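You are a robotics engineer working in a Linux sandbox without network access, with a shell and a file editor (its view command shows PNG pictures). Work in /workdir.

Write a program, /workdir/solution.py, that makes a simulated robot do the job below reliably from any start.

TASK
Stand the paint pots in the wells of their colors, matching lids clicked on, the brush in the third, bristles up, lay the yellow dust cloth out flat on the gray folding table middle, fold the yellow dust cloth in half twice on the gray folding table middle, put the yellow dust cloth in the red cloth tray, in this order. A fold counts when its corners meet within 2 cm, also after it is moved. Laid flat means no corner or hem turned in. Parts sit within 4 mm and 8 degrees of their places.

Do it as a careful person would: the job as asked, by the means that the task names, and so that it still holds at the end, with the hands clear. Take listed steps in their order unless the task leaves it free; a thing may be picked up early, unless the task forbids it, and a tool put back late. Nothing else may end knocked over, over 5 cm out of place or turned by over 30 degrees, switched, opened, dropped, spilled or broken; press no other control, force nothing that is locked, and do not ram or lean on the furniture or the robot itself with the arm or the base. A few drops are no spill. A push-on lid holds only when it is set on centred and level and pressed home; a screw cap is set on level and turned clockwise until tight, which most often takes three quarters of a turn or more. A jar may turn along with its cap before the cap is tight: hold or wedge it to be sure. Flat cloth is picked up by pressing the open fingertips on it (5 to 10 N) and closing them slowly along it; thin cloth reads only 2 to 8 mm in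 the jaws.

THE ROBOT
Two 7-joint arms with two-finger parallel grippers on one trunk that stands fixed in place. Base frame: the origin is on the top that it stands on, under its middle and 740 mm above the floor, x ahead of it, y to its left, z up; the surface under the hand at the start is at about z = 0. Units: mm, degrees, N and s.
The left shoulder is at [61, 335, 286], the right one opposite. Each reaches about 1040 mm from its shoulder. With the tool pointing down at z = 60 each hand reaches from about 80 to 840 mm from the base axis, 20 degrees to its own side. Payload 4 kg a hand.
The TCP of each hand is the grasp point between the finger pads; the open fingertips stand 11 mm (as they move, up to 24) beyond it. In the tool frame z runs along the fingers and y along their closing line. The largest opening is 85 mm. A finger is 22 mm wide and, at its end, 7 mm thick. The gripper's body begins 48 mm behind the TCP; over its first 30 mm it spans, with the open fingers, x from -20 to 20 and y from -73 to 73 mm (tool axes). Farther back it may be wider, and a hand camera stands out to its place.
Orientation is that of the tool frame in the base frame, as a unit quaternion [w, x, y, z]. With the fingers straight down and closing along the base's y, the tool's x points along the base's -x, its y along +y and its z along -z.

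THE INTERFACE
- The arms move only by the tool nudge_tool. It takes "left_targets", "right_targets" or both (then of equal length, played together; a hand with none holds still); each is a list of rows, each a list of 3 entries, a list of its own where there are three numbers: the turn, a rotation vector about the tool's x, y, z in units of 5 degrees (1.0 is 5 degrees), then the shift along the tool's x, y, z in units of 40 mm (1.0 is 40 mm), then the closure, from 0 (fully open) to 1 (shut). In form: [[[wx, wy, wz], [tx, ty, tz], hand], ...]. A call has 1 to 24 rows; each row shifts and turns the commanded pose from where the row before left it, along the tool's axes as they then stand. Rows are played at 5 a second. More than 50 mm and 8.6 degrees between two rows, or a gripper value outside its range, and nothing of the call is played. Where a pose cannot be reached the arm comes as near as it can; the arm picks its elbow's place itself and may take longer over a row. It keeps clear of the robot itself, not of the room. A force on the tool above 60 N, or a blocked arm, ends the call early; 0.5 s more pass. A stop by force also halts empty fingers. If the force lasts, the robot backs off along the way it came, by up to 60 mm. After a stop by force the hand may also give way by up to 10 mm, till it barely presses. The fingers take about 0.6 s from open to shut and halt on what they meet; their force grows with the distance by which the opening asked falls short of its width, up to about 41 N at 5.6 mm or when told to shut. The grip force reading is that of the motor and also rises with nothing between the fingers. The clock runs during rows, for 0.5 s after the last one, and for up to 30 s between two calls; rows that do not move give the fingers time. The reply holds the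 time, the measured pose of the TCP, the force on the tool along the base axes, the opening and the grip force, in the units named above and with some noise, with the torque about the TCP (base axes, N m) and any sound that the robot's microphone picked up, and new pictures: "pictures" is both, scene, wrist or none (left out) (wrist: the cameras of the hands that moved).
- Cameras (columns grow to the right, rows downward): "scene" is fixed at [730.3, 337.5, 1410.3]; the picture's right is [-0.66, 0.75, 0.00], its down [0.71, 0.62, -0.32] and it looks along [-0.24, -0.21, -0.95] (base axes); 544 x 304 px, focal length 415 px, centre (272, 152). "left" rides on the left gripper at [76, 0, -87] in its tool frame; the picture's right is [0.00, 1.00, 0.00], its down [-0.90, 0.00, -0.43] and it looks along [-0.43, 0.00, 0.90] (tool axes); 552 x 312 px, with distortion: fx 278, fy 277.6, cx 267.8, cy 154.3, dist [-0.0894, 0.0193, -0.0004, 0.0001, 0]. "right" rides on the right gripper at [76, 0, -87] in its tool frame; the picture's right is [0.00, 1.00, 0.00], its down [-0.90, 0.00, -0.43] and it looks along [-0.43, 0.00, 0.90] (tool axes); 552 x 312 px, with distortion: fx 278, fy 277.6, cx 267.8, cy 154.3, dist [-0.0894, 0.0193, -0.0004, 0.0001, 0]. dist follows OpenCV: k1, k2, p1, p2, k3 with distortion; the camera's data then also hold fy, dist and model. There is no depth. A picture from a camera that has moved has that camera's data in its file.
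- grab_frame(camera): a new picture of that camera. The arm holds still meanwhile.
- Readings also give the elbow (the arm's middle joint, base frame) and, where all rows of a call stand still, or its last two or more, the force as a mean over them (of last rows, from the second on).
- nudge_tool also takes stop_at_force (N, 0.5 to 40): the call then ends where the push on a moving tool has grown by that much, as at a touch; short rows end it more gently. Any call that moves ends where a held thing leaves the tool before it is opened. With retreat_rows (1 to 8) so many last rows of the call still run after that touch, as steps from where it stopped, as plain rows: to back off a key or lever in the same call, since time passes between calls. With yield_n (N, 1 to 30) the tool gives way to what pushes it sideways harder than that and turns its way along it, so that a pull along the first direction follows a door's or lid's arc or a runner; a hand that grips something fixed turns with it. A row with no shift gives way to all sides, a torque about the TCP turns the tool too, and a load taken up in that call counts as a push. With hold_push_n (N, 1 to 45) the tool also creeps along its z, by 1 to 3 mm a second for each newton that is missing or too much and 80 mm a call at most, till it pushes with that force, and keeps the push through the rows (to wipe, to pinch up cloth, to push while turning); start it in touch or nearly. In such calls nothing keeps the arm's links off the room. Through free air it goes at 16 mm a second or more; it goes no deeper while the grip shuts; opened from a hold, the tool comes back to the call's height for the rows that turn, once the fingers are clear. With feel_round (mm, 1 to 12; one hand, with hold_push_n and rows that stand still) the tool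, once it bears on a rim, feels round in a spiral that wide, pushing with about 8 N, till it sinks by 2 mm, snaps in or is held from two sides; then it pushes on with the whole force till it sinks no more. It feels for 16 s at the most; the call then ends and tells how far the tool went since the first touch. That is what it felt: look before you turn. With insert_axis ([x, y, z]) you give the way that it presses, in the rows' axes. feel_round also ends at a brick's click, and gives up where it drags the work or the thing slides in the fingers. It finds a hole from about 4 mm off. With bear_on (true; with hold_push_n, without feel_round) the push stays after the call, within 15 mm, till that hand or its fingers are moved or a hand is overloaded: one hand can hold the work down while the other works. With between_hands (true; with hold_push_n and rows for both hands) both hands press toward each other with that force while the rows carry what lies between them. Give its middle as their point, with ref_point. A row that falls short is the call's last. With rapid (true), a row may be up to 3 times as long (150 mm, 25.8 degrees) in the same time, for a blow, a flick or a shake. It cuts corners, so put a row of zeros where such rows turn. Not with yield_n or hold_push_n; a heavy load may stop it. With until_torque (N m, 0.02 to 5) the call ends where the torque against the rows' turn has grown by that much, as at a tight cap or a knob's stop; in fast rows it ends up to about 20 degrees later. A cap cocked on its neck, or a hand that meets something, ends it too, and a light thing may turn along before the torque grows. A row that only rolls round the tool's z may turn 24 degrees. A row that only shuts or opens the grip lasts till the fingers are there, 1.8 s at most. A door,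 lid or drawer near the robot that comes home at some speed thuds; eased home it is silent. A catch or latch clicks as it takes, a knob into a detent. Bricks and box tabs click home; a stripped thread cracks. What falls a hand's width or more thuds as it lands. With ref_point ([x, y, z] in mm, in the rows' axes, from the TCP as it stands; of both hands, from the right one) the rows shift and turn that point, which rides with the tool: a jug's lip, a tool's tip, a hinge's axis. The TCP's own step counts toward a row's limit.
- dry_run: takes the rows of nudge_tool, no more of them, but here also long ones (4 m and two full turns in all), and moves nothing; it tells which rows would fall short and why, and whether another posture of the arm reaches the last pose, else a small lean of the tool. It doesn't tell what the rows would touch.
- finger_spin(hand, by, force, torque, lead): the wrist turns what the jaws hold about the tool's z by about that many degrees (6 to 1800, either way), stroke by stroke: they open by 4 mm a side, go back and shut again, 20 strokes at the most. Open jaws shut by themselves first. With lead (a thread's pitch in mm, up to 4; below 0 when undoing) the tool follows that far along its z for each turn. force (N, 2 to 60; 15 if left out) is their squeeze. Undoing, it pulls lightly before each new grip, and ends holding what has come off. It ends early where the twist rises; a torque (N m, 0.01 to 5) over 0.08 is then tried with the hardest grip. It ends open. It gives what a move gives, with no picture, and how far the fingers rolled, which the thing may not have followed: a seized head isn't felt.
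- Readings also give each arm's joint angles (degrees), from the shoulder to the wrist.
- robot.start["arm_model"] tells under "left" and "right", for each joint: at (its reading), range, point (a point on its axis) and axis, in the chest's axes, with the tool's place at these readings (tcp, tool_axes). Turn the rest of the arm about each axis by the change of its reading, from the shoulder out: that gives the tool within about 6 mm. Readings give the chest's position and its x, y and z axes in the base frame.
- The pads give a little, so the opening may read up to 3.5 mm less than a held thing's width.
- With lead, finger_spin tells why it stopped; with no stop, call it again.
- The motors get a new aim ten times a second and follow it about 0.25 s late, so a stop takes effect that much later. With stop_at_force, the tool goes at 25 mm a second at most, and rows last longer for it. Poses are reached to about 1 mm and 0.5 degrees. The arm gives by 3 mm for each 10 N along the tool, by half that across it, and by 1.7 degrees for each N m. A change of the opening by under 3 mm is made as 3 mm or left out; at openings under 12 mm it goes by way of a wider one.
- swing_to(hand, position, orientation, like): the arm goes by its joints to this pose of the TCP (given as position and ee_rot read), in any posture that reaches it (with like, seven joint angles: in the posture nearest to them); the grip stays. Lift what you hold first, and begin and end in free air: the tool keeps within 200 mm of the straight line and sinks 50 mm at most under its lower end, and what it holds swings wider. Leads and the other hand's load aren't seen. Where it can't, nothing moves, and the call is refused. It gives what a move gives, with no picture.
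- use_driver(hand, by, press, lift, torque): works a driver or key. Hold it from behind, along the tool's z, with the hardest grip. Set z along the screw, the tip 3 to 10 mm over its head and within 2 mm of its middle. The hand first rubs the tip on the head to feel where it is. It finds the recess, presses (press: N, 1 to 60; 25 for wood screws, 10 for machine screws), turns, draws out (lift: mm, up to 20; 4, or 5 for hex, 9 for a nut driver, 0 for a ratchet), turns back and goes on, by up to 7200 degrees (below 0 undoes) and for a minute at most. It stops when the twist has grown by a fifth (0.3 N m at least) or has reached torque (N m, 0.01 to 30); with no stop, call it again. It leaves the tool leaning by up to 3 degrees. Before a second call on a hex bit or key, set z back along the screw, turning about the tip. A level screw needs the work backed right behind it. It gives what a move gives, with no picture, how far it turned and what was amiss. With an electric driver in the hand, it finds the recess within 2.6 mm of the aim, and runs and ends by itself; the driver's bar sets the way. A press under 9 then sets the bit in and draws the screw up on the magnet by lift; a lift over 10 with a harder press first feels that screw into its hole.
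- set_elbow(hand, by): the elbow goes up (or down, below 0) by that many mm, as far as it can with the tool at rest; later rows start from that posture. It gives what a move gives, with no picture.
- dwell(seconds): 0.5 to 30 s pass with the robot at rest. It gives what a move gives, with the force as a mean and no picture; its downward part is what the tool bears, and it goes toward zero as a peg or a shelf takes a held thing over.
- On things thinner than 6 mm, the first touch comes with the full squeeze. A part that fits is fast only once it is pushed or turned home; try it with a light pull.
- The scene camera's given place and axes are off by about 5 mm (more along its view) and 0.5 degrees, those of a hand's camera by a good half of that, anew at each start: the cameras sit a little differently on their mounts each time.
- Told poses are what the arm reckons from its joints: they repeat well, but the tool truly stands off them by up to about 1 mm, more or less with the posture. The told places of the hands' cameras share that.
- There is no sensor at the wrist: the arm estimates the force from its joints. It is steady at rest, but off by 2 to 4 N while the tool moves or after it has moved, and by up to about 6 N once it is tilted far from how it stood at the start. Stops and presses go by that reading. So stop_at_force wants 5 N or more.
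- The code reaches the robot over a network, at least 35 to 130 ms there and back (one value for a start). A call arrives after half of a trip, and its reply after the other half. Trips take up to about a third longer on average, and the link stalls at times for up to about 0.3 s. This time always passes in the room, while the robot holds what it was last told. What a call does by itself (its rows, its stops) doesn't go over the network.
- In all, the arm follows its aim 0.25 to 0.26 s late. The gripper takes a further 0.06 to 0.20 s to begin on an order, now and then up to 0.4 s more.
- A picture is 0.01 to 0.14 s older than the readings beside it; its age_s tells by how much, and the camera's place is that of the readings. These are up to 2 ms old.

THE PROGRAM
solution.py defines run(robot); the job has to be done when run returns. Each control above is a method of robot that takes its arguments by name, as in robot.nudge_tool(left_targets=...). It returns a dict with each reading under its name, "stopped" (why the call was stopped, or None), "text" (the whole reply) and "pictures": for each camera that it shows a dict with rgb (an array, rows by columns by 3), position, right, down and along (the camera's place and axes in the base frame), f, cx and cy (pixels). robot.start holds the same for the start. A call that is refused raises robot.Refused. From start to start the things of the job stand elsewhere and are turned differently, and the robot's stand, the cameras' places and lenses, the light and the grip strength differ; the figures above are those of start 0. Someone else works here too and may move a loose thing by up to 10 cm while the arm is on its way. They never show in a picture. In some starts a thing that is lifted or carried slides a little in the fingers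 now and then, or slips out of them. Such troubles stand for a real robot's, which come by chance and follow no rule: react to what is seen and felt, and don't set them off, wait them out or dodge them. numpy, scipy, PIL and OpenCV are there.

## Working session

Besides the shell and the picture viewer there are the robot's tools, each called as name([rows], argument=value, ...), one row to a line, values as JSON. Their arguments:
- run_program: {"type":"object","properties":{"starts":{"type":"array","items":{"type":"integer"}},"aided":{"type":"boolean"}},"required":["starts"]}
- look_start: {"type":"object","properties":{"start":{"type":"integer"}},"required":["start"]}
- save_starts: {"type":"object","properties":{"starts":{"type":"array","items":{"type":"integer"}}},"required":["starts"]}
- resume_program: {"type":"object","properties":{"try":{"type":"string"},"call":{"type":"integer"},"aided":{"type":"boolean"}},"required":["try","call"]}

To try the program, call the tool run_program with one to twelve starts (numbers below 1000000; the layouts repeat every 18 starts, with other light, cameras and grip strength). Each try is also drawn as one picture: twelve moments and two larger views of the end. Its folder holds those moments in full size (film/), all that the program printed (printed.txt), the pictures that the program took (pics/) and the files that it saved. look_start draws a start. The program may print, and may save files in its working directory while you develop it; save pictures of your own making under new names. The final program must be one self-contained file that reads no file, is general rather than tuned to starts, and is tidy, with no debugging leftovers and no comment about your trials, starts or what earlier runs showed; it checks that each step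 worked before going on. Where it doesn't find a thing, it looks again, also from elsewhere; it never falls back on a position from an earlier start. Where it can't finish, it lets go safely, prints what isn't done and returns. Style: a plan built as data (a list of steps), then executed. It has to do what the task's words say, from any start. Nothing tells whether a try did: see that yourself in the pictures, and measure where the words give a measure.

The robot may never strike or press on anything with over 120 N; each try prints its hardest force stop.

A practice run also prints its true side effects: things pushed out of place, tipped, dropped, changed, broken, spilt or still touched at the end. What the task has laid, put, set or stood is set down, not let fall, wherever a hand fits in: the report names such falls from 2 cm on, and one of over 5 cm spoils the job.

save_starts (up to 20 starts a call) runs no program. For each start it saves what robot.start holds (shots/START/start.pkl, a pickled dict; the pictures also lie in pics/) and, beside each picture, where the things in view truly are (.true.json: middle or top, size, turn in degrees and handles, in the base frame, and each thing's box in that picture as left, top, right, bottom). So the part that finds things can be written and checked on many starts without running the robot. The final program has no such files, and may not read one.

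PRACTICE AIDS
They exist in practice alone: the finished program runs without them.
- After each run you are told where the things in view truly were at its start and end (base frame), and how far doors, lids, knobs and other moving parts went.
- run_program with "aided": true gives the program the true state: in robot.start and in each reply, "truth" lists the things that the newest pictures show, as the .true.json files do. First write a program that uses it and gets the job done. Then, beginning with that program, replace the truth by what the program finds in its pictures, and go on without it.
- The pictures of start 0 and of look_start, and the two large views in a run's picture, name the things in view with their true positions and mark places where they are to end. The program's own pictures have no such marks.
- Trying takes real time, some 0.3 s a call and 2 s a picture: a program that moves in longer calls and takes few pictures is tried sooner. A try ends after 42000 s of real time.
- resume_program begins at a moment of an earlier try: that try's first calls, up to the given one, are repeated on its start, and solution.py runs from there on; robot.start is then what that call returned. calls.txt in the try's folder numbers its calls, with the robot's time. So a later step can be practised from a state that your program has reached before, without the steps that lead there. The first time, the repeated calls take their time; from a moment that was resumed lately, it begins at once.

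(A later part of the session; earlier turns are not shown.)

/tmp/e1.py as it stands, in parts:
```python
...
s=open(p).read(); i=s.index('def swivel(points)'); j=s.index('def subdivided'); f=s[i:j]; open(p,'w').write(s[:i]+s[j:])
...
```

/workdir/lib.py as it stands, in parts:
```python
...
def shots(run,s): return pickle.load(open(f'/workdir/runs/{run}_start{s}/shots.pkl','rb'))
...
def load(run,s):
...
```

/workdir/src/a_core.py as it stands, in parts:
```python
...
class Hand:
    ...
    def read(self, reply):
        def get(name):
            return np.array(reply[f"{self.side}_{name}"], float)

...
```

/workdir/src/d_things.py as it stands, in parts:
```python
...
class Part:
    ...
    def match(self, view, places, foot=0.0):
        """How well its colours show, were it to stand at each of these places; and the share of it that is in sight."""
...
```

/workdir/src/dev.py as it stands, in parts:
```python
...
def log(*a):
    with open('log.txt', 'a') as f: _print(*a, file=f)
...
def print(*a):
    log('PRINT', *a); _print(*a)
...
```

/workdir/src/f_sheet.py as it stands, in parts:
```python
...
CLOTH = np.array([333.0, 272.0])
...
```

```bash
cd /workdir && cat > t_f2.py <<'E'
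"""t_f2.py RUN... : offsets inner-outer at both ends (outward along, toward crease) before pinch, after pinch, after landing"""
import sys,re,glob,ast
import numpy as np
def unit(v): return v/np.linalg.norm(v)
for run in sys.argv[1:]:
  for d in sorted(glob.glob(f'runs/{run}_start*')):
    L=open(d+'/log.txt').read().split('\n'); shots={}
    for l in L:
        m=re.match(r'SHOT (\d+) (.*) CLOTH (\[\[.*\]\])',l)
        if m: shots[int(m[1])]=(m[2],np.array(ast.literal_eval(m[3]),float))
    for l in L:
        m=re.search(r'glide (\[.*?\]) \| n(\d+).*SPREAD (\d+) T(\[.*?\])',l)
        if not m: continue
        n=int(m[2]); top=ast.literal_eval(m[4]); pairs=[(0,3),(1,2)]
        pairs=[(a,b) if a in top else (b,a) for a,b in pairs]   # (outer, inner)
        C=shots[n][1]
        pairs.sort(key=lambda p:C[list(p),2].sum())  # bottom flap first
        k=max(i for i in shots if i<n and shots[i][0].startswith(('look','shoot<look','see')) or i<n and 'see' in shots[i][0])
        out=[]
        for j in (k,n-1):
            P=shots[j][1][:,:2]; u=unit(P[list(pairs[0])].mean(0)-P[list(pairs[1])].mean(0))
            # toward the crease: chirality from the numbering
            w=np.array([-u[1],u[0]]); 
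            import pickle
            out.append((P,u,w))
        import lib
        S=lib.load(run,d.split('start')[-1]); cen=np.array(S[k]['truth']['yellow dust cloth']['centre'][:2])
        sg=np.sign((cen-out[0][0].mean(0))@out[0][2]); txt=''
        for j,(P,u,w) in zip((k,n-1),out):
            P=np.array(S[j]['truth']['yellow dust cloth']['own_corners'])[:,:2]
            txt+=' | '+' '.join(f'({(P[i]-P[o])@u*s:5.1f},{(P[i]-P[o])@w*sg:5.1f})' for (o,i),s in zip(pairs,(1,-1)))
        print(d[5:],m[1],txt,'->',m[3],l.split('IB')[-1],pairs)
E
python3 t_f2.py 022 024 026; grep -h "RES\|SPREAD" runs/019_start*/log.txt | cut -c1-160 | head -30
```

```text
022_start46 [5.3, 3.6]  | (  3.4, -1.2) (  3.7,  2.1) | (  2.9, -3.4) (  2.4,  1.5) -> 16  [[13,2],[-3,2],[0,-2]] [(1, 2), (0, 3)]
022_start50 [4.8, 2.9]  | (  5.4, 11.6) ( -4.1, -0.0) | ( 16.2,  8.8) ( 16.9,  4.5) -> 31  [[23,-10],[-3,7],[17,2]] [(1, 2), (0, 3)]
022_start64 [5.2, 4.4]  | (  3.7, -2.2) (  4.6,  1.9) | (  1.2, -4.9) (  2.4,  1.5) -> 13  [[8,4],[-3,0],[2,-5]] [(1, 2), (0, 3)]
024_start20 [3.9, 3.5]  | (  9.1,  5.2) ( -2.9,  0.7) | ( 17.2,  5.4) ( -2.2, -0.5) -> 34  [[30,-11],[-2,1],[1,-4]] [(1, 2), (0, 3)]
024_start28 [3.6, 4.8]  | (  0.5,  1.9) (  4.4, -0.9) | (  4.1,  4.2) (  8.7, -2.1) -> 16  [[8,-4],[-7,0],[6,-2]] [(0, 3), (1, 2)]
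024_start30 [4.9, 3.5]  | (  2.4, -1.4) (  1.5,  1.7) | (  1.9, -3.6) (  3.4,  1.2) -> 15  [[11,2],[-3,-3],[2,-7]] [(1, 2), (0, 3)]
024_start35 [4.9, 6.8]  | (  3.4,  1.2) (  1.7, -2.6) | (  3.2,  0.2) (  2.2, -4.6) -> 18  [[14,-5],[-3,1],[-1,3]] [(0, 3), (1, 2)]
024_start46 [4.8, 5.5]  | (  3.7, -2.2) (  2.4,  1.4) | (  3.1, -4.4) (  4.8,  2.9) -> 15  [[11,4],[-3,-2],[3,-3]] [(1, 2), (0, 3)]
026_start55 [3.7, 5.9]  | (  5.6, -1.6) ( -1.2, -0.7) | ( 12.4, -0.5) (  3.5,  2.3) -> 27  [[26,-8],[15,-16],[17,-16]] [(1, 2), (0, 3)]
026_start56 [3.7, 3.2]  | ( -3.8,  3.3) ( -1.6, 12.9) | ( 11.9, 10.9) (  6.0, 10.7) -> 36  [[26,-24],[12,-23],[17,-30]] [(0, 3), (1, 2)]
026_start73 [4.1, 4.1]  | (  2.1,  3.6) ( -7.7,  3.7) | (  8.5,  2.8) ( -5.7,  2.8) -> 38  [[35,-16],[12,-11],[13,-18]] [(3, 0), (2, 1)]
026_start75 [4.9, 3.5]  | ( -5.7,  2.8) (  4.3,  1.4) | (  1.1,  7.1) (  7.8,  0.4) -> 21  [[7,-5],[-14,-9],[-2,-6]] [(2, 1), (3, 0)]
026_start76 [3.8, 4.5]  | (-14.3,  0.0) ( -5.0, 70.5) | ( -6.7,  0.1) ( 10.6, 68.1) -> 24  [[6,-4],[-11,12],[-4,-5]] [(1, 2), (0, 3)]
026_start80 [4.4, 4.8]  | (  0.8,  2.1) ( -4.2, -1.5) | (  0.7, -0.7) ( -0.7, -0.7) -> 16  [[11,-2],[-5,-1],[-4,-1]] [(3, 0), (2, 1)]
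026_start88 [3.6, 4.4]  | (-17.6, 19.3) (  4.8,  1.3) | (-13.6, 19.9) ( 10.9,  1.7) -> 31  [[23,-20],[18,-8],[7,-24]] [(0, 3), (1, 2)]
RES variant 4 depth 27 38 -4 iron 0
RES pinch (2, 3) [1.9 2.4] course -45.0
RES over n9 open 0.9 top 50 z [1, 1, 25, 18] 03:285 12:298 01:273 23:273
RES laid 84 n11 open 0.99 top 11 z [1, 1, 1, 1] 03:333 12:318 01:273 23:278 flaws [-5.7 -2.5  5.2 -0. ] 7.226881775206538
RES pinch (0, 1) [2.4 2.7] course 90.0
RES over n13 open 0.88 top 50 z [31, 18, 1, 1] 03:293 12:285 01:279 23:278
RES laid 132 n15 open 1.0 top 8 z [1, 1, 1, 1] 03:331 12:335 01:273 23:279 flaws [ 1.9  3.7 -1.6  5.8] 4.714309061244257
RES grip1 [2.4 2.7]
RES fold1 n17 open 0.51 top 7 z [2, 3, 2, 1] 03:3 12:6 01:273 23:279 course -90.0 low-top (ahead,left) [([3, 0], [2.0, 2.0]), ([2, 1], [4.0, -4.0])]
RES grip2 85 [4.9, 6.8] course 15.0 top layer [0, 1]
RES hang n19 tipz 111 OB IB IT OT ahead [  9   5 -11 -29] left [12 12 13  4] z [11  4  5 12] SPREAD 39 top 142.0 [4.3, 6.8]
RES touch n21 tipz 70 OB IB IT OT ahead [-44 -60 -66 -69] left [17 13 16 12] z [1 1 1 1] SPREAD 25 top 102.0 [4.3, 6.8]
RES land now n22 tipz 18 OB IB IT OT ahead [ -86 -100 -103 -103] left [18 15 17 11] z [1 3 6 7] SPREAD 20 top 43.0 [4.3, 6.5]
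RES rehang n23 tipz 128 OB IB IT OT ahead [  6   3 -20 -20] left [15 17 10  9] z [28 23 23 29] SPREAD 27 top 159.0 [4.3, 6.5]
RES land early n24 tipz 19 OB IB IT OT ahead [ -87  -96 -103  -97] left [18 18 17 18] z [1 3 7 7] SPREAD 17 top 44.0 [4.3, 6.5]
RES rehang n25 tipz 128 OB IB IT OT ahead [  6   1 -17 -18] left [14 17 10  9] z [28 23 21 27] SPREAD 24 top 159.0 [4.3, 6.5]
RES land comb n26 tipz 18 OB IB IT OT ahead [ -86  -97 -104 -101] left [17 17 14 12] z [1 3 6 7] SPREAD 19 top 44.0 [4.3, 5.9]
RES rehang n27 tipz 128 OB IB IT OT ahead [  4   0 -19 -20] left [14 16  8  9] z [28 23 18 28] SPREAD 25 top 159.0 [4.1, 5.9]
RES land fast n28 tipz 19 OB IB IT OT ahead [ -87  -97 -105 -102] left [17 18 15 11] z [1 3 6 8] SPREAD 19 top 44.0 [4.1, 5.9]
RES released n29 tipz 119 OB IB IT OT ahead [-130 -141 -153 -146] left [17 18 11 12] z [ 1  3  8 11] SPREAD 25 top 25.0 [35.9, 35.9]
RES quarter n31 open 0.26 top 25 z [1, 11, 8, 3] 03:11 12:8 01:19 23:14 [  3.5 -10.6   2.6  15.5] 7.475850803169911
RES variant 1 depth 30 28 -4 iron 1
RES pinch (2, 3) [2.9 2.9] course -45.0
RES over n9 open 0.87 top 44 z [1, 1, 17, 12] 03:285 12:289 01:272 23:271
RES laid 95 n11 open 1.0 top 6 z [1, 1, 3, 1] 03:336 12:330 01:271 23:275 flaws [ 2.3  2.8  2.9 -0.1] 7.138340330415598
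RES grip1 [2.9 2.9]
RES fold1 n12 open 0.52 top 17 z [1, 2, 5, 3] 03:10 12:10 01:275 23:280 course 165.0 low-top (ahead,left) [([0, 3], [10.0, -3.0]), ([1, 2], [6.0, -8.0])]
RES grip2 64 [3.5, 4.3] course -75.0 top layer [3, 2]
RES hang n14 tipz 121 OB IB IT OT ahead [  2   7 -30 -27] left [ 25  12 -15  16] z [12  2  1 19] SPREAD 53 top 138.0 [3.2, 4.1]
RES touch n16 tipz 80 OB IB IT OT ahead [ -40  -60 -101  -49] left [ 25  13 -10  28] z [2 1 3 1] SPREAD 70 top 98.0 [3.2, 4.1]
```

```bash
cd /workdir && cat > t_f1.py <<'E'
"""t_f1.py RUN... : flat state and result of every first fold"""
import sys,re,glob,ast
import numpy as np, lib
def unit(v): return v/np.linalg.norm(v)
for run in sys.argv[1:]:
  for d in sorted(glob.glob(f'runs/{run}_start*')):
    S=lib.load(run,d.split('start')[-1]); T=[(s['n'],s['tag'],s['truth'].get('yellow dust cloth')) for s in S]; T=[t for t in T if t[2]]
    for i in range(1,len(T)):
        c=T[i][2]; C=np.array(c['own_corners'])
        half=lambda C:max(np.linalg.norm(C[0]-C[3]),np.linalg.norm(C[1]-C[2]))<40 and np.linalg.norm(C[0]-C[1])>240
        if half(C) and not half(np.array(T[i-1][2]['own_corners'])):
            j=max([k for k in range(i) if T[k][2]['lies_open']>.96],default=None)
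            if j is None or i-j>5: continue
            F=np.array(T[j][2]['own_corners'])[:,:2]; n=lambda a,b:np.linalg.norm(F[a]-F[b])
            u=unit(F[1]-F[0]+F[2]-F[3]); w=unit(F[3]-F[0]+F[2]-F[1]); shear=(u@w)*333
            k=i+1 if i+1<len(T) and half(np.array(T[i+1][2]['own_corners'])) else i
            C=np.array(T[k][2]['own_corners']); U=unit((C[1]-C[0]+C[2]-C[3])[:2]); W=np.array([-U[1],U[0]]); W*=np.sign((C[:,:2].mean(0)-np.array(T[k][2]['centre'][:2]))@W)
            a,b=(C[3]-C[0])[:2],(C[2]-C[1])[:2]
            print(f"{d[5:]:13} n{T[j][0]:3} flat 01 {n(0,1):.0f} 23 {n(2,3):.0f} 03 {n(0,3):.0f} 12 {n(1,2):.0f} shear {shear:5.1f} top {T[j][2]['top_z']:2.0f} | top layer {'01' if C[:2,2].sum()>C[2:,2].sum() else '23'} skew {(a+b)@U/2:5.1f} 23-01 {(b-a)@U:5.1f} (flat {n(2,3)-n(0,1):5.1f}) out 3-0 {a@W:5.1f} 2-1 {b@W:5.1f}")
E
python3 t_f1.py 019 020 021 022 023 024 025 026 2>&1 | cut -c1-190
```

```text
019_start12   n 15 flat 01 273 23 279 03 331 12 335 shear  -2.8 top  8 | top layer 01 skew   1.0 23-01   6.0 (flat   5.9) out 3-0  -2.0 2-1  -4.0
019_start24   n 11 flat 01 271 23 275 03 336 12 330 shear   4.0 top  6 | top layer 23 skew   5.1 23-01   5.1 (flat   4.2) out 3-0  10.0 2-1   6.2
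019_start28   n 11 flat 01 269 23 266 03 337 12 332 shear   1.0 top 17 | top layer 01 skew  20.8 23-01   7.8 (flat  -3.6) out 3-0  33.9 2-1  -4.2
019_start42   n 11 flat 01 272 23 265 03 337 12 331 shear   2.0 top 17 | top layer 23 skew -21.0 23-01   2.7 (flat  -6.6) out 3-0  -8.1 2-1  34.8
019_start46   n 11 flat 01 271 23 274 03 334 12 331 shear   2.9 top  8 | top layer 01 skew   0.5 23-01   7.8 (flat   3.5) out 3-0  -1.2 2-1   0.9
019_start48   n 15 flat 01 273 23 276 03 332 12 333 shear  -3.6 top  7 | top layer 23 skew   2.8 23-01   2.8 (flat   3.0) out 3-0   5.7 2-1  -1.4
019_start6    n 11 flat 01 272 23 275 03 336 12 326 shear   3.5 top 12 | top layer 01 skew   4.1 23-01   5.5 (flat   3.3) out 3-0  -0.4 2-1  -1.8
019_start64   n 11 flat 01 269 23 273 03 336 12 331 shear   1.3 top  6 | top layer 01 skew  17.8 23-01   6.0 (flat   3.5) out 3-0  20.9 2-1  -3.4
019_start66   n 11 flat 01 272 23 273 03 334 12 329 shear  -0.1 top  8 | top layer 01 skew  -0.7 23-01   3.4 (flat   0.7) out 3-0  -1.4 2-1  -0.3
019_start82   n 11 flat 01 269 23 272 03 337 12 332 shear  -0.3 top  7 | top layer 01 skew  -1.0 23-01   6.9 (flat   2.9) out 3-0  -0.7 2-1   1.3
019_start84   n 11 flat 01 271 23 273 03 331 12 330 shear   0.1 top  7 | top layer 01 skew   0.7 23-01   3.9 (flat   2.1) out 3-0  -0.7 2-1  -1.7
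020_start36   n 56 flat 01 275 23 273 03 332 12 337 shear  -2.0 top  7 | top layer 01 skew  16.8 23-01   3.2 (flat  -2.1) out 3-0  18.8 2-1  -4.8
020_start36   n 78 flat 01 273 23 276 03 332 12 337 shear   3.7 top  6 | top layer 01 skew   3.8 23-01   3.3 (flat   2.8) out 3-0  -6.9 2-1  -2.6
020_start37   n 38 flat 01 270 23 272 03 334 12 332 shear   1.8 top  9 | top layer 01 skew  18.2 23-01   2.8 (flat   2.1) out 3-0  19.2 2-1  -0.3
020_start39   n 42 flat 01 273 23 274 03 335 12 336 shear   4.5 top  7 | top layer 01 skew   5.0 23-01  -2.0 (flat   1.0) out 3-0  -4.0 2-1  -3.0
020_start43   n 43 flat 01 269 23 272 03 330 12 333 shear  -2.8 top 12 | top layer 01 skew  -0.5 23-01   6.1 (flat   3.4) out 3-0  -6.0 2-1  -1.5
020_start43   n 76 flat 01 275 23 269 03 333 12 338 shear  -3.8 top 11 | top layer 01 skew  -2.4 23-01   2.7 (flat  -6.4) out 3-0  -2.5 2-1  -1.7
020_start44   n 48 flat 01 276 23 276 03 335 12 336 shear   0.8 top  6 | top layer 01 skew   2.0 23-01   2.0 (flat   0.0) out 3-0  -1.0 2-1  -1.0
020_start50   n 80 flat 01 277 23 273 03 334 12 335 shear   2.1 top  7 | top layer 01 skew   7.0 23-01   0.0 (flat  -4.0) out 3-0  -1.0 2-1  -3.0
020_start53   n 55 flat 01 272 23 275 03 333 12 333 shear   6.2 top  7 | top layer 01 skew   4.1 23-01   4.9 (flat   2.8) out 3-0  -1.5 2-1   1.4
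020_start59   n 56 flat 01 277 23 275 03 336 12 336 shear   0.3 top  7 | top layer 01 skew   0.9 23-01   2.1 (flat  -1.9) out 3-0  -2.2 2-1  -4.6
020_start59   n 76 flat 01 277 23 273 03 335 12 336 shear   0.4 top  7 | top layer 01 skew   2.5 23-01   1.0 (flat  -3.9) out 3-0  -0.0 2-1  -4.0
022_start19   n 38 flat 01 269 23 274 03 334 12 332 shear   3.3 top  6 | top layer 01 skew   3.2 23-01   4.4 (flat   4.9) out 3-0  -0.3 2-1   0.7
022_start19   n 60 flat 01 274 23 276 03 331 12 336 shear   6.8 top 10 | top layer 01 skew   7.7 23-01  -0.5 (flat   2.1) out 3-0  -1.0 2-1  -7.1
022_start20   n 39 flat 01 271 23 276 03 335 12 329 shear  -0.5 top  8 | top layer 01 skew   2.7 23-01   5.8 (flat   5.0) out 3-0  -1.0 2-1  -2.4
022_start28   n 38 flat 01 269 23 277 03 335 12 332 shear   3.9 top  7 | top layer 01 skew   5.1 23-01   5.8 (flat   7.7) out 3-0   0.4 2-1  -1.1
022_start35   n 39 flat 01 271 23 273 03 335 12 332 shear   0.8 top  6 | top layer 01 skew   3.3 23-01   4.1 (flat   1.5) out 3-0  -3.4 2-1  -3.4
022_start38   n 40 flat 01 269 23 276 03 334 12 329 shear   1.2 top  7 | top layer 01 skew   7.4 23-01   4.1 (flat   7.0) out 3-0   0.8 2-1  -3.3
022_start38   n 70 flat 01 274 23 266 03 329 12 333 shear   3.7 top 15 | top layer 23 skew   1.7 23-01  -9.3 (flat  -7.8) out 3-0  -0.4 2-1   3.4
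022_start45   n 42 flat 01 272 23 278 03 335 12 330 shear   2.4 top  7 | top layer 01 skew   1.3 23-01   8.1 (flat   5.9) out 3-0  -0.8 2-1  -0.7
022_start46   n 37 flat 01 269 23 277 03 336 12 331 shear   0.2 top  6 | top layer 01 skew  -0.1 23-01   7.1 (flat   7.8) out 3-0  -2.1 2-1   1.2
022_start48   n 39 flat 01 272 23 276 03 333 12 332 shear   0.6 top  6 | top layer 01 skew   0.7 23-01   4.4 (flat   4.2) out 3-0  -1.7 2-1  -0.8
022_start48   n 60 flat 01 274 23 272 03 334 12 334 shear  -0.4 top  7 | top layer 01 skew  -1.3 23-01  -1.5 (flat  -2.0) out 3-0  -1.9 2-1  -3.6
022_start50   n 45 flat 01 273 23 271 03 326 12 337 shear  -4.1 top 13 | top layer 01 skew   4.6 23-01   2.4 (flat  -2.1) out 3-0   1.2 2-1 -13.8
022_start53   n 43 flat 01 273 23 271 03 335 12 332 shear   2.1 top  6 | top layer 01 skew   1.3 23-01   2.2 (flat  -2.0) out 3-0   1.0 2-1   1.4
022_start53   n 69 flat 01 269 23 276 03 332 12 335 shear  -0.5 top  7 | top layer 01 skew   2.0 23-01   7.0 (flat   7.0) out 3-0  -1.7 2-1  -2.5
022_start64   n 38 flat 01 267 23 277 03 336 12 333 shear   0.3 top  7 | top layer 01 skew  -0.1 23-01   7.1 (flat   9.9) out 3-0  -2.2 2-1   1.2
023_start36   n 25 flat 01 274 23 279 03 335 12 335 shear   1.8 top  6 | top layer 01 skew   3.4 23-01   4.8 (flat   4.2) out 3-0  -0.2 2-1  -1.5
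023_start39   n 17 flat 01 271 23 278 03 335 12 331 shear   2.4 top  6 | top layer 01 skew   2.8 23-01   7.6 (flat   7.0) out 3-0  -1.7 2-1  -2.5
023_start41   n 21 flat 01 278 23 269 03 334 12 335 shear   2.5 top  9 | top layer 01 skew   3.0 23-01  -6.0 (flat  -9.9) out 3-0  -5.0 2-1  -5.0
023_start42   n 23 flat 01 270 23 276 03 335 12 331 shear   2.3 top  7 | top layer 01 skew   1.5 23-01   5.0 (flat   5.6) out 3-0  -2.0 2-1  -1.0
023_start44   n 23 flat 01 272 23 272 03 330 12 331 shear  -1.4 top  8 | top layer 01 skew   2.5 23-01   1.0 (flat  -0.8) out 3-0  -3.0 2-1  -5.0
023_start46   n 13 flat 01 269 23 274 03 336 12 331 shear   0.8 top  6 | top layer 01 skew   0.2 23-01   5.8 (flat   4.9) out 3-0  -2.4 2-1   0.2
023_start47   n 22 flat 01 274 23 278 03 331 12 335 shear  -7.4 top  8 | top layer 01 skew  -3.4 23-01   2.8 (flat   4.0) out 3-0   1.7 2-1  -3.4
023_start49   n 27 flat 01 278 23 269 03 332 12 337 shear  11.4 top 10 | top layer 01 skew  11.4 23-01 -13.1 (flat  -8.5) out 3-0 -21.9 2-1  -3.2
024_start20   n 16 flat 01 271 23 277 03 335 12 332 shear   2.6 top  7 | top layer 01 skew   6.5 23-01   5.2 (flat   6.5) out 3-0  -0.9 2-1  -5.2
024_start27   n 22 flat 01 279 23 276 03 333 12 334 shear  -2.1 top  7 | top layer 01 skew  -0.8 23-01  -1.4 (flat  -3.1) out 3-0  -2.2 2-1  -2.6
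024_start28   n 13 flat 01 270 23 275 03 335 12 332 shear   3.8 top  7 | top layer 01 skew   1.8 23-01   4.6 (flat   4.9) out 3-0  -1.9 2-1  -0.0
024_start30   n 13 flat 01 270 23 274 03 334 12 331 shear  -0.2 top  6 | top layer 01 skew   0.5 23-01   3.9 (flat   3.5) out 3-0  -1.7 2-1   1.4
024_start32   n 21 flat 01 272 23 278 03 333 12 333 shear   4.1 top  6 | top layer 01 skew   5.2 23-01   3.7 (flat   5.7) out 3-0  -2.9 2-1  -0.8
024_start35   n 13 flat 01 271 23 276 03 334 12 330 shear   1.5 top  6 | top layer 01 skew  -0.1 23-01   5.1 (flat   4.6) out 3-0  -2.4 2-1   1.4
024_start46   n 13 flat 01 269 23 274 03 334 12 332 shear   2.0 top  6 | top layer 01 skew   0.8 23-01   7.1 (flat   4.9) out 3-0  -2.4 2-1   0.9
024_start48   n 13 flat 01 271 23 277 03 332 12 330 shear   2.3 top  6 | top layer 01 skew   1.4 23-01   5.3 (flat   5.6) out 3-0  -0.7 2-1  -0.1
025_start54   n 54 flat 01 278 23 266 03 335 12 336 shear  -1.2 top 11 | top layer 01 skew   4.1 23-01  -5.7 (flat -12.0) out 3-0  -4.1 2-1  -6.2
025_start57   n 60 flat 01 275 23 276 03 336 12 336 shear  -1.5 top  5 | top layer 01 skew   1.9 23-01   2.0 (flat   1.0) out 3-0   0.5 2-1  -3.0
025_start58   n 49 flat 01 272 23 275 03 338 12 332 shear   5.1 top  7 | top layer 23 skew   7.8 23-01  -2.8 (flat   3.5) out 3-0   4.9 2-1   2.1
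025_start61   n 72 flat 01 277 23 264 03 321 12 335 shear  11.5 top 13 | top layer 01 skew  12.3 23-01 -13.5 (flat -12.7) out 3-0 -19.2 2-1  -3.1
025_start62   n 64 flat 01 275 23 276 03 336 12 334 shear  -1.4 top  7 | top layer 23 skew   6.7 23-01  -2.1 (flat   1.4) out 3-0   2.1 2-1  -4.2
025_start65   n 47 flat 01 273 23 278 03 334 12 337 shear  -3.8 top  6 | top layer 23 skew   5.0 23-01   3.7 (flat   5.0) out 3-0   7.4 2-1   1.8
025_start67   n 47 flat 01 277 23 271 03 335 12 335 shear   6.5 top  8 | top layer 01 skew  11.0 23-01  -2.0 (flat  -6.0) out 3-0   1.9 2-1  -3.1
025_start67   n 68 flat 01 257 23 276 03 328 12 320 shear  -0.3 top 13 | top layer 23 skew   9.4 23-01  18.7 (flat  19.1) out 3-0  10.3 2-1  17.0
025_start69   n 50 flat 01 271 23 279 03 332 12 335 shear  -0.5 top  7 | top layer 23 skew   8.1 23-01   4.3 (flat   7.8) out 3-0   5.7 2-1   0.1
025_start70   n 68 flat 01 272 23 277 03 335 12 336 shear   3.3 top  7 | top layer 23 skew   6.0 23-01   3.5 (flat   5.5) out 3-0   1.4 2-1   0.6
025_start77   n 61 flat 01 279 23 270 03 337 12 334 shear  -1.4 top  6 | top layer 01 skew  -1.5 23-01  -5.5 (flat  -9.0) out 3-0  -1.9 2-1  -3.3
025_start78   n 61 flat 01 269 23 270 03 338 12 328 shear   2.2 top 17 | top layer 23 skew  16.0 23-01  11.1 (flat   1.8) out 3-0   3.9 2-1  11.4
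025_start81   n 42 flat 01 272 23 277 03 336 12 330 shear   2.7 top  6 | top layer 23 skew   2.3 23-01   2.9 (flat   5.0) out 3-0   5.0 2-1  10.1
026_start55   n 48 flat 01 276 23 276 03 337 12 332 shear   4.3 top  5 | top layer 01 skew   3.9 23-01   3.4 (flat   0.7) out 3-0   0.5 2-1   1.7
026_start56   n 60 flat 01 277 23 269 03 332 12 335 shear  -2.6 top  8 | top layer 01 skew   1.9 23-01  -6.7 (flat  -8.1) out 3-0  -5.1 2-1 -17.4
026_start68   n 43 flat 01 271 23 270 03 335 12 333 shear   2.4 top  7 | top layer 23 skew   8.8 23-01   2.1 (flat  -2.0) out 3-0   9.2 2-1  -1.4
026_start68   n 69 flat 01 269 23 272 03 332 12 326 shear   1.4 top  9 | top layer 01 skew  23.4 23-01  -1.9 (flat   2.4) out 3-0   5.9 2-1 -22.8
026_start71   n 51 flat 01 278 23 274 03 335 12 333 shear   0.5 top  6 | top layer 01 skew  -0.4 23-01  -2.2 (flat  -3.6) out 3-0  -2.7 2-1  -2.6
026_start73   n 44 flat 01 273 23 279 03 335 12 333 shear   3.9 top  6 | top layer 23 skew   4.9 23-01   5.7 (flat   5.9) out 3-0   3.6 2-1   3.7
026_start74   n 41 flat 01 272 23 272 03 335 12 331 shear   2.7 top  6 | top layer 23 skew   8.5 23-01   1.4 (flat  -0.7) out 3-0   2.2 2-1   3.6
026_start75   n 52 flat 01 272 23 273 03 334 12 332 shear   1.5 top  6 | top layer 23 skew   4.6 23-01   2.1 (flat   1.0) out 3-0   3.5 2-1   5.6
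026_start80   n 53 flat 01 273 23 278 03 334 12 336 shear  -3.6 top  6 | top layer 23 skew   3.2 23-01   3.5 (flat   4.9) out 3-0   4.2 2-1   0.7
026_start88   n 53 flat 01 275 23 266 03 327 12 328 shear  11.8 top 10 | top layer 23 skew  11.1 23-01 -13.0 (flat  -8.5) out 3-0 -19.3 2-1  -2.3
```

```bash
cd /workdir && grep -n "gather\|pinch" runs/025_start57/log.txt | grep -v "^.*EV" | head -8; grep -A2 "press<\(gather\|pinch\)" runs/024_start30/log.txt | tail -8 | cut -c1-200; grep -A2 "press<\(gather\|pinch\)" runs/022_start46/log.txt | tail -4 | cut -c1-200;  grep "^EV" runs/025_start57/log.txt | tail -22 | cut -c1-190
```

```text
224:[193.8] press<pinch<g rows 4 real 15 {'hold_push_n': 9} 
227:[200.1] slide_jaws<pinch<g rows 2 real 87 {'hold_push_n': 9} 
233:SHOT 34 pinch CLOTH [[340, 35, 1], [208, 55, 1], [240, -75, 8], [417, -75, 48]] open 0.29 top 65.0
234:SHOT 35 pinch CLOTH [[340, 35, 1], [208, 55, 1], [240, -75, 8], [417, -75, 48]] open 0.29 top 65.0
302:[254.3] press<pinch<g rows 4 real 18 {'hold_push_n': 9} 
305:[255.9] slide_jaws<pinch<g rows 2 real 27 {'hold_push_n': 9} 
311:SHOT 38 pinch CLOTH [[195, 280, 1], [48, 87, 1], [267, -87, 9], [427, 110, 10]] open 0.84 top 42.0
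312:SHOT 39 pinch CLOTH [[195, 280, 1], [48, 87, 1], [267, -87, 9], [427, 110, 9]] open 0.84 top 42.0
--
[138.7] press<pinch<g rows 4 real 6 {'hold_push_n': 8} 
     r 181.6 18.1 23.3 45.0 -0.1 -0.0 44.7 | err 0.4 0.5 -1.1 -0.3 | F 0.0 -2.2 8.6 | T 0.11 -0.01 -0.17 | q 76 36 7 122 -11 23 -15
     l 354.2 191.9 23.1 45.2 0.2 0.2 46.7 | err 1.2 0.7 -1.3 -0.1 | F 0.4 0.1 7.9 | T 0.24 0.34 -0.19 | q 25 34 -1 130 2 16 -72
--
[218.7] press<pinch<g rows 4 real 10 {'hold_push_n': 20} 
     l 198.6 89.0 22.0 -194.7 0.1 0.2 55.7 | err -0.1 -0.0 -1.0 0.2 | F 0.0 -0.4 21.5 | T -0.34 0.29 -0.08 | q 57 32 -3 138 12 10 123
     r 329.7 55.1 21.8 -15.1 -3.6 0.6 55.7 | err -0.5 0.9 -1.9 -0.2 | F -1.2 -4.5 20.4 | T -0.03 -0.07 0.03 | q 57 45 7 100 -13 38 -57
EV taut 259 4.4
EV 454 glide [2.3, 2.7] | n54 open 0.89 top 43 z [25,11,1,1] 03:295 12:289 01:279 23:269
EV 469 see [319,276,335,274] worst 5 | n55 open 1.0 top 14 z [1,1,1,1] 03:323 12:335 01:275 23:271
EV 514 pinch [2.7 2.3] lr o40 2@34 3@38 span 243 cost 2 at [250  50] c90 | n57 open 0.88 top 40 z [1,1,10,5] 03:287 12:291 01:275 23:278
EV taut 263 5.2
EV 534 glide [2.7, 2.3] | n58 open 0.91 top 41 z [1,1,16,8] 03:293 12:295 01:274 23:277
EV 556 see [332,276,332,274] worst 3 | n60 open 1.0 top 5 z [1,1,1,1] 03:336 12:336 01:275 23:276
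EV 579 pinch F1 [2.3 2.7] lr o54  span 245 cost 4 at [230 -10] c30 
EV 579 wings [[[143,145],[143,143]],[[136,137],[144,146]]] | n62 open 0.88 top 43 z [1,1,1,1] 03:289 12:292 01:274 23:275 
EV 587 glide [2.3, 2.7] | n63 open 0.5 top 30 z [3,2,1,1] 03:3 12:4
EV 602 see [278,171,277,164] worst 4 | n64 open 0.52 top 12 z [3,2,1,1] 03:2 12:4
EV 637 pat  
EV 642 see [278,167,277,166] worst 3 | n65 open 0.52 top 6 z [3,2,1,1] 03:2 12:4
EV 665 pinch F2 [2.7 3.1] rl o54  span 134 cost 1 at [250  20] c60 
EV 665 wings [[[106,107],[117,117]],[[114,115],[117,125]]] | n67 open 0.43 top 44 z [2,2,1,1] 03:11 12:5 
EV 671 put_back  
EV 704 pat  
EV 711 see [276,165,273,166] worst 4 | n68 open 0.52 top 9 z [2,1,1,1] 03:5 12:6
EV 733 pinch F2 [4.4 6.3] rl o54  span 133 cost 1 at [250  20] c60 
EV 733 wings [[[105,106],[118,121]],[[114,118],[117,131]]] | n70 open 0.43 top 43 z [1,2,1,1] 03:23 12:4 
EV 739 put_back  
EV CAP
```

```bash
cd /workdir; wc -l src/*.py; cat build.sh
```

```text
   263 src/a_core.py
   372 src/b_plan.py
   183 src/c_sight.py
   280 src/d_things.py
    58 src/dev.py
    69 src/dev2.py
   376 src/e_parts.py
   151 src/f_sheet.py
   384 src/g_cloth.py
   304 src/h_work.py
    63 src/i_main.py
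    94 src/x1.py
   126 src/x10.py
    83 src/x11.py
     9 src/x12.py
     4 src/x13.py
    77 src/x2.py
   127 src/x3.py
    85 src/x4.py
   135 src/x5.py
   183 src/x6.py
    17 src/x7.py
     5 src/x8.py
   127 src/x9.py
  3575 total
#!/bin/bash
# usage: build.sh [extra files...]
cd /workdir; cat src/[a-z]_*.py "$@" > solution.py; python3 -c "import ast;ast.parse(open('solution.py').read())"
```

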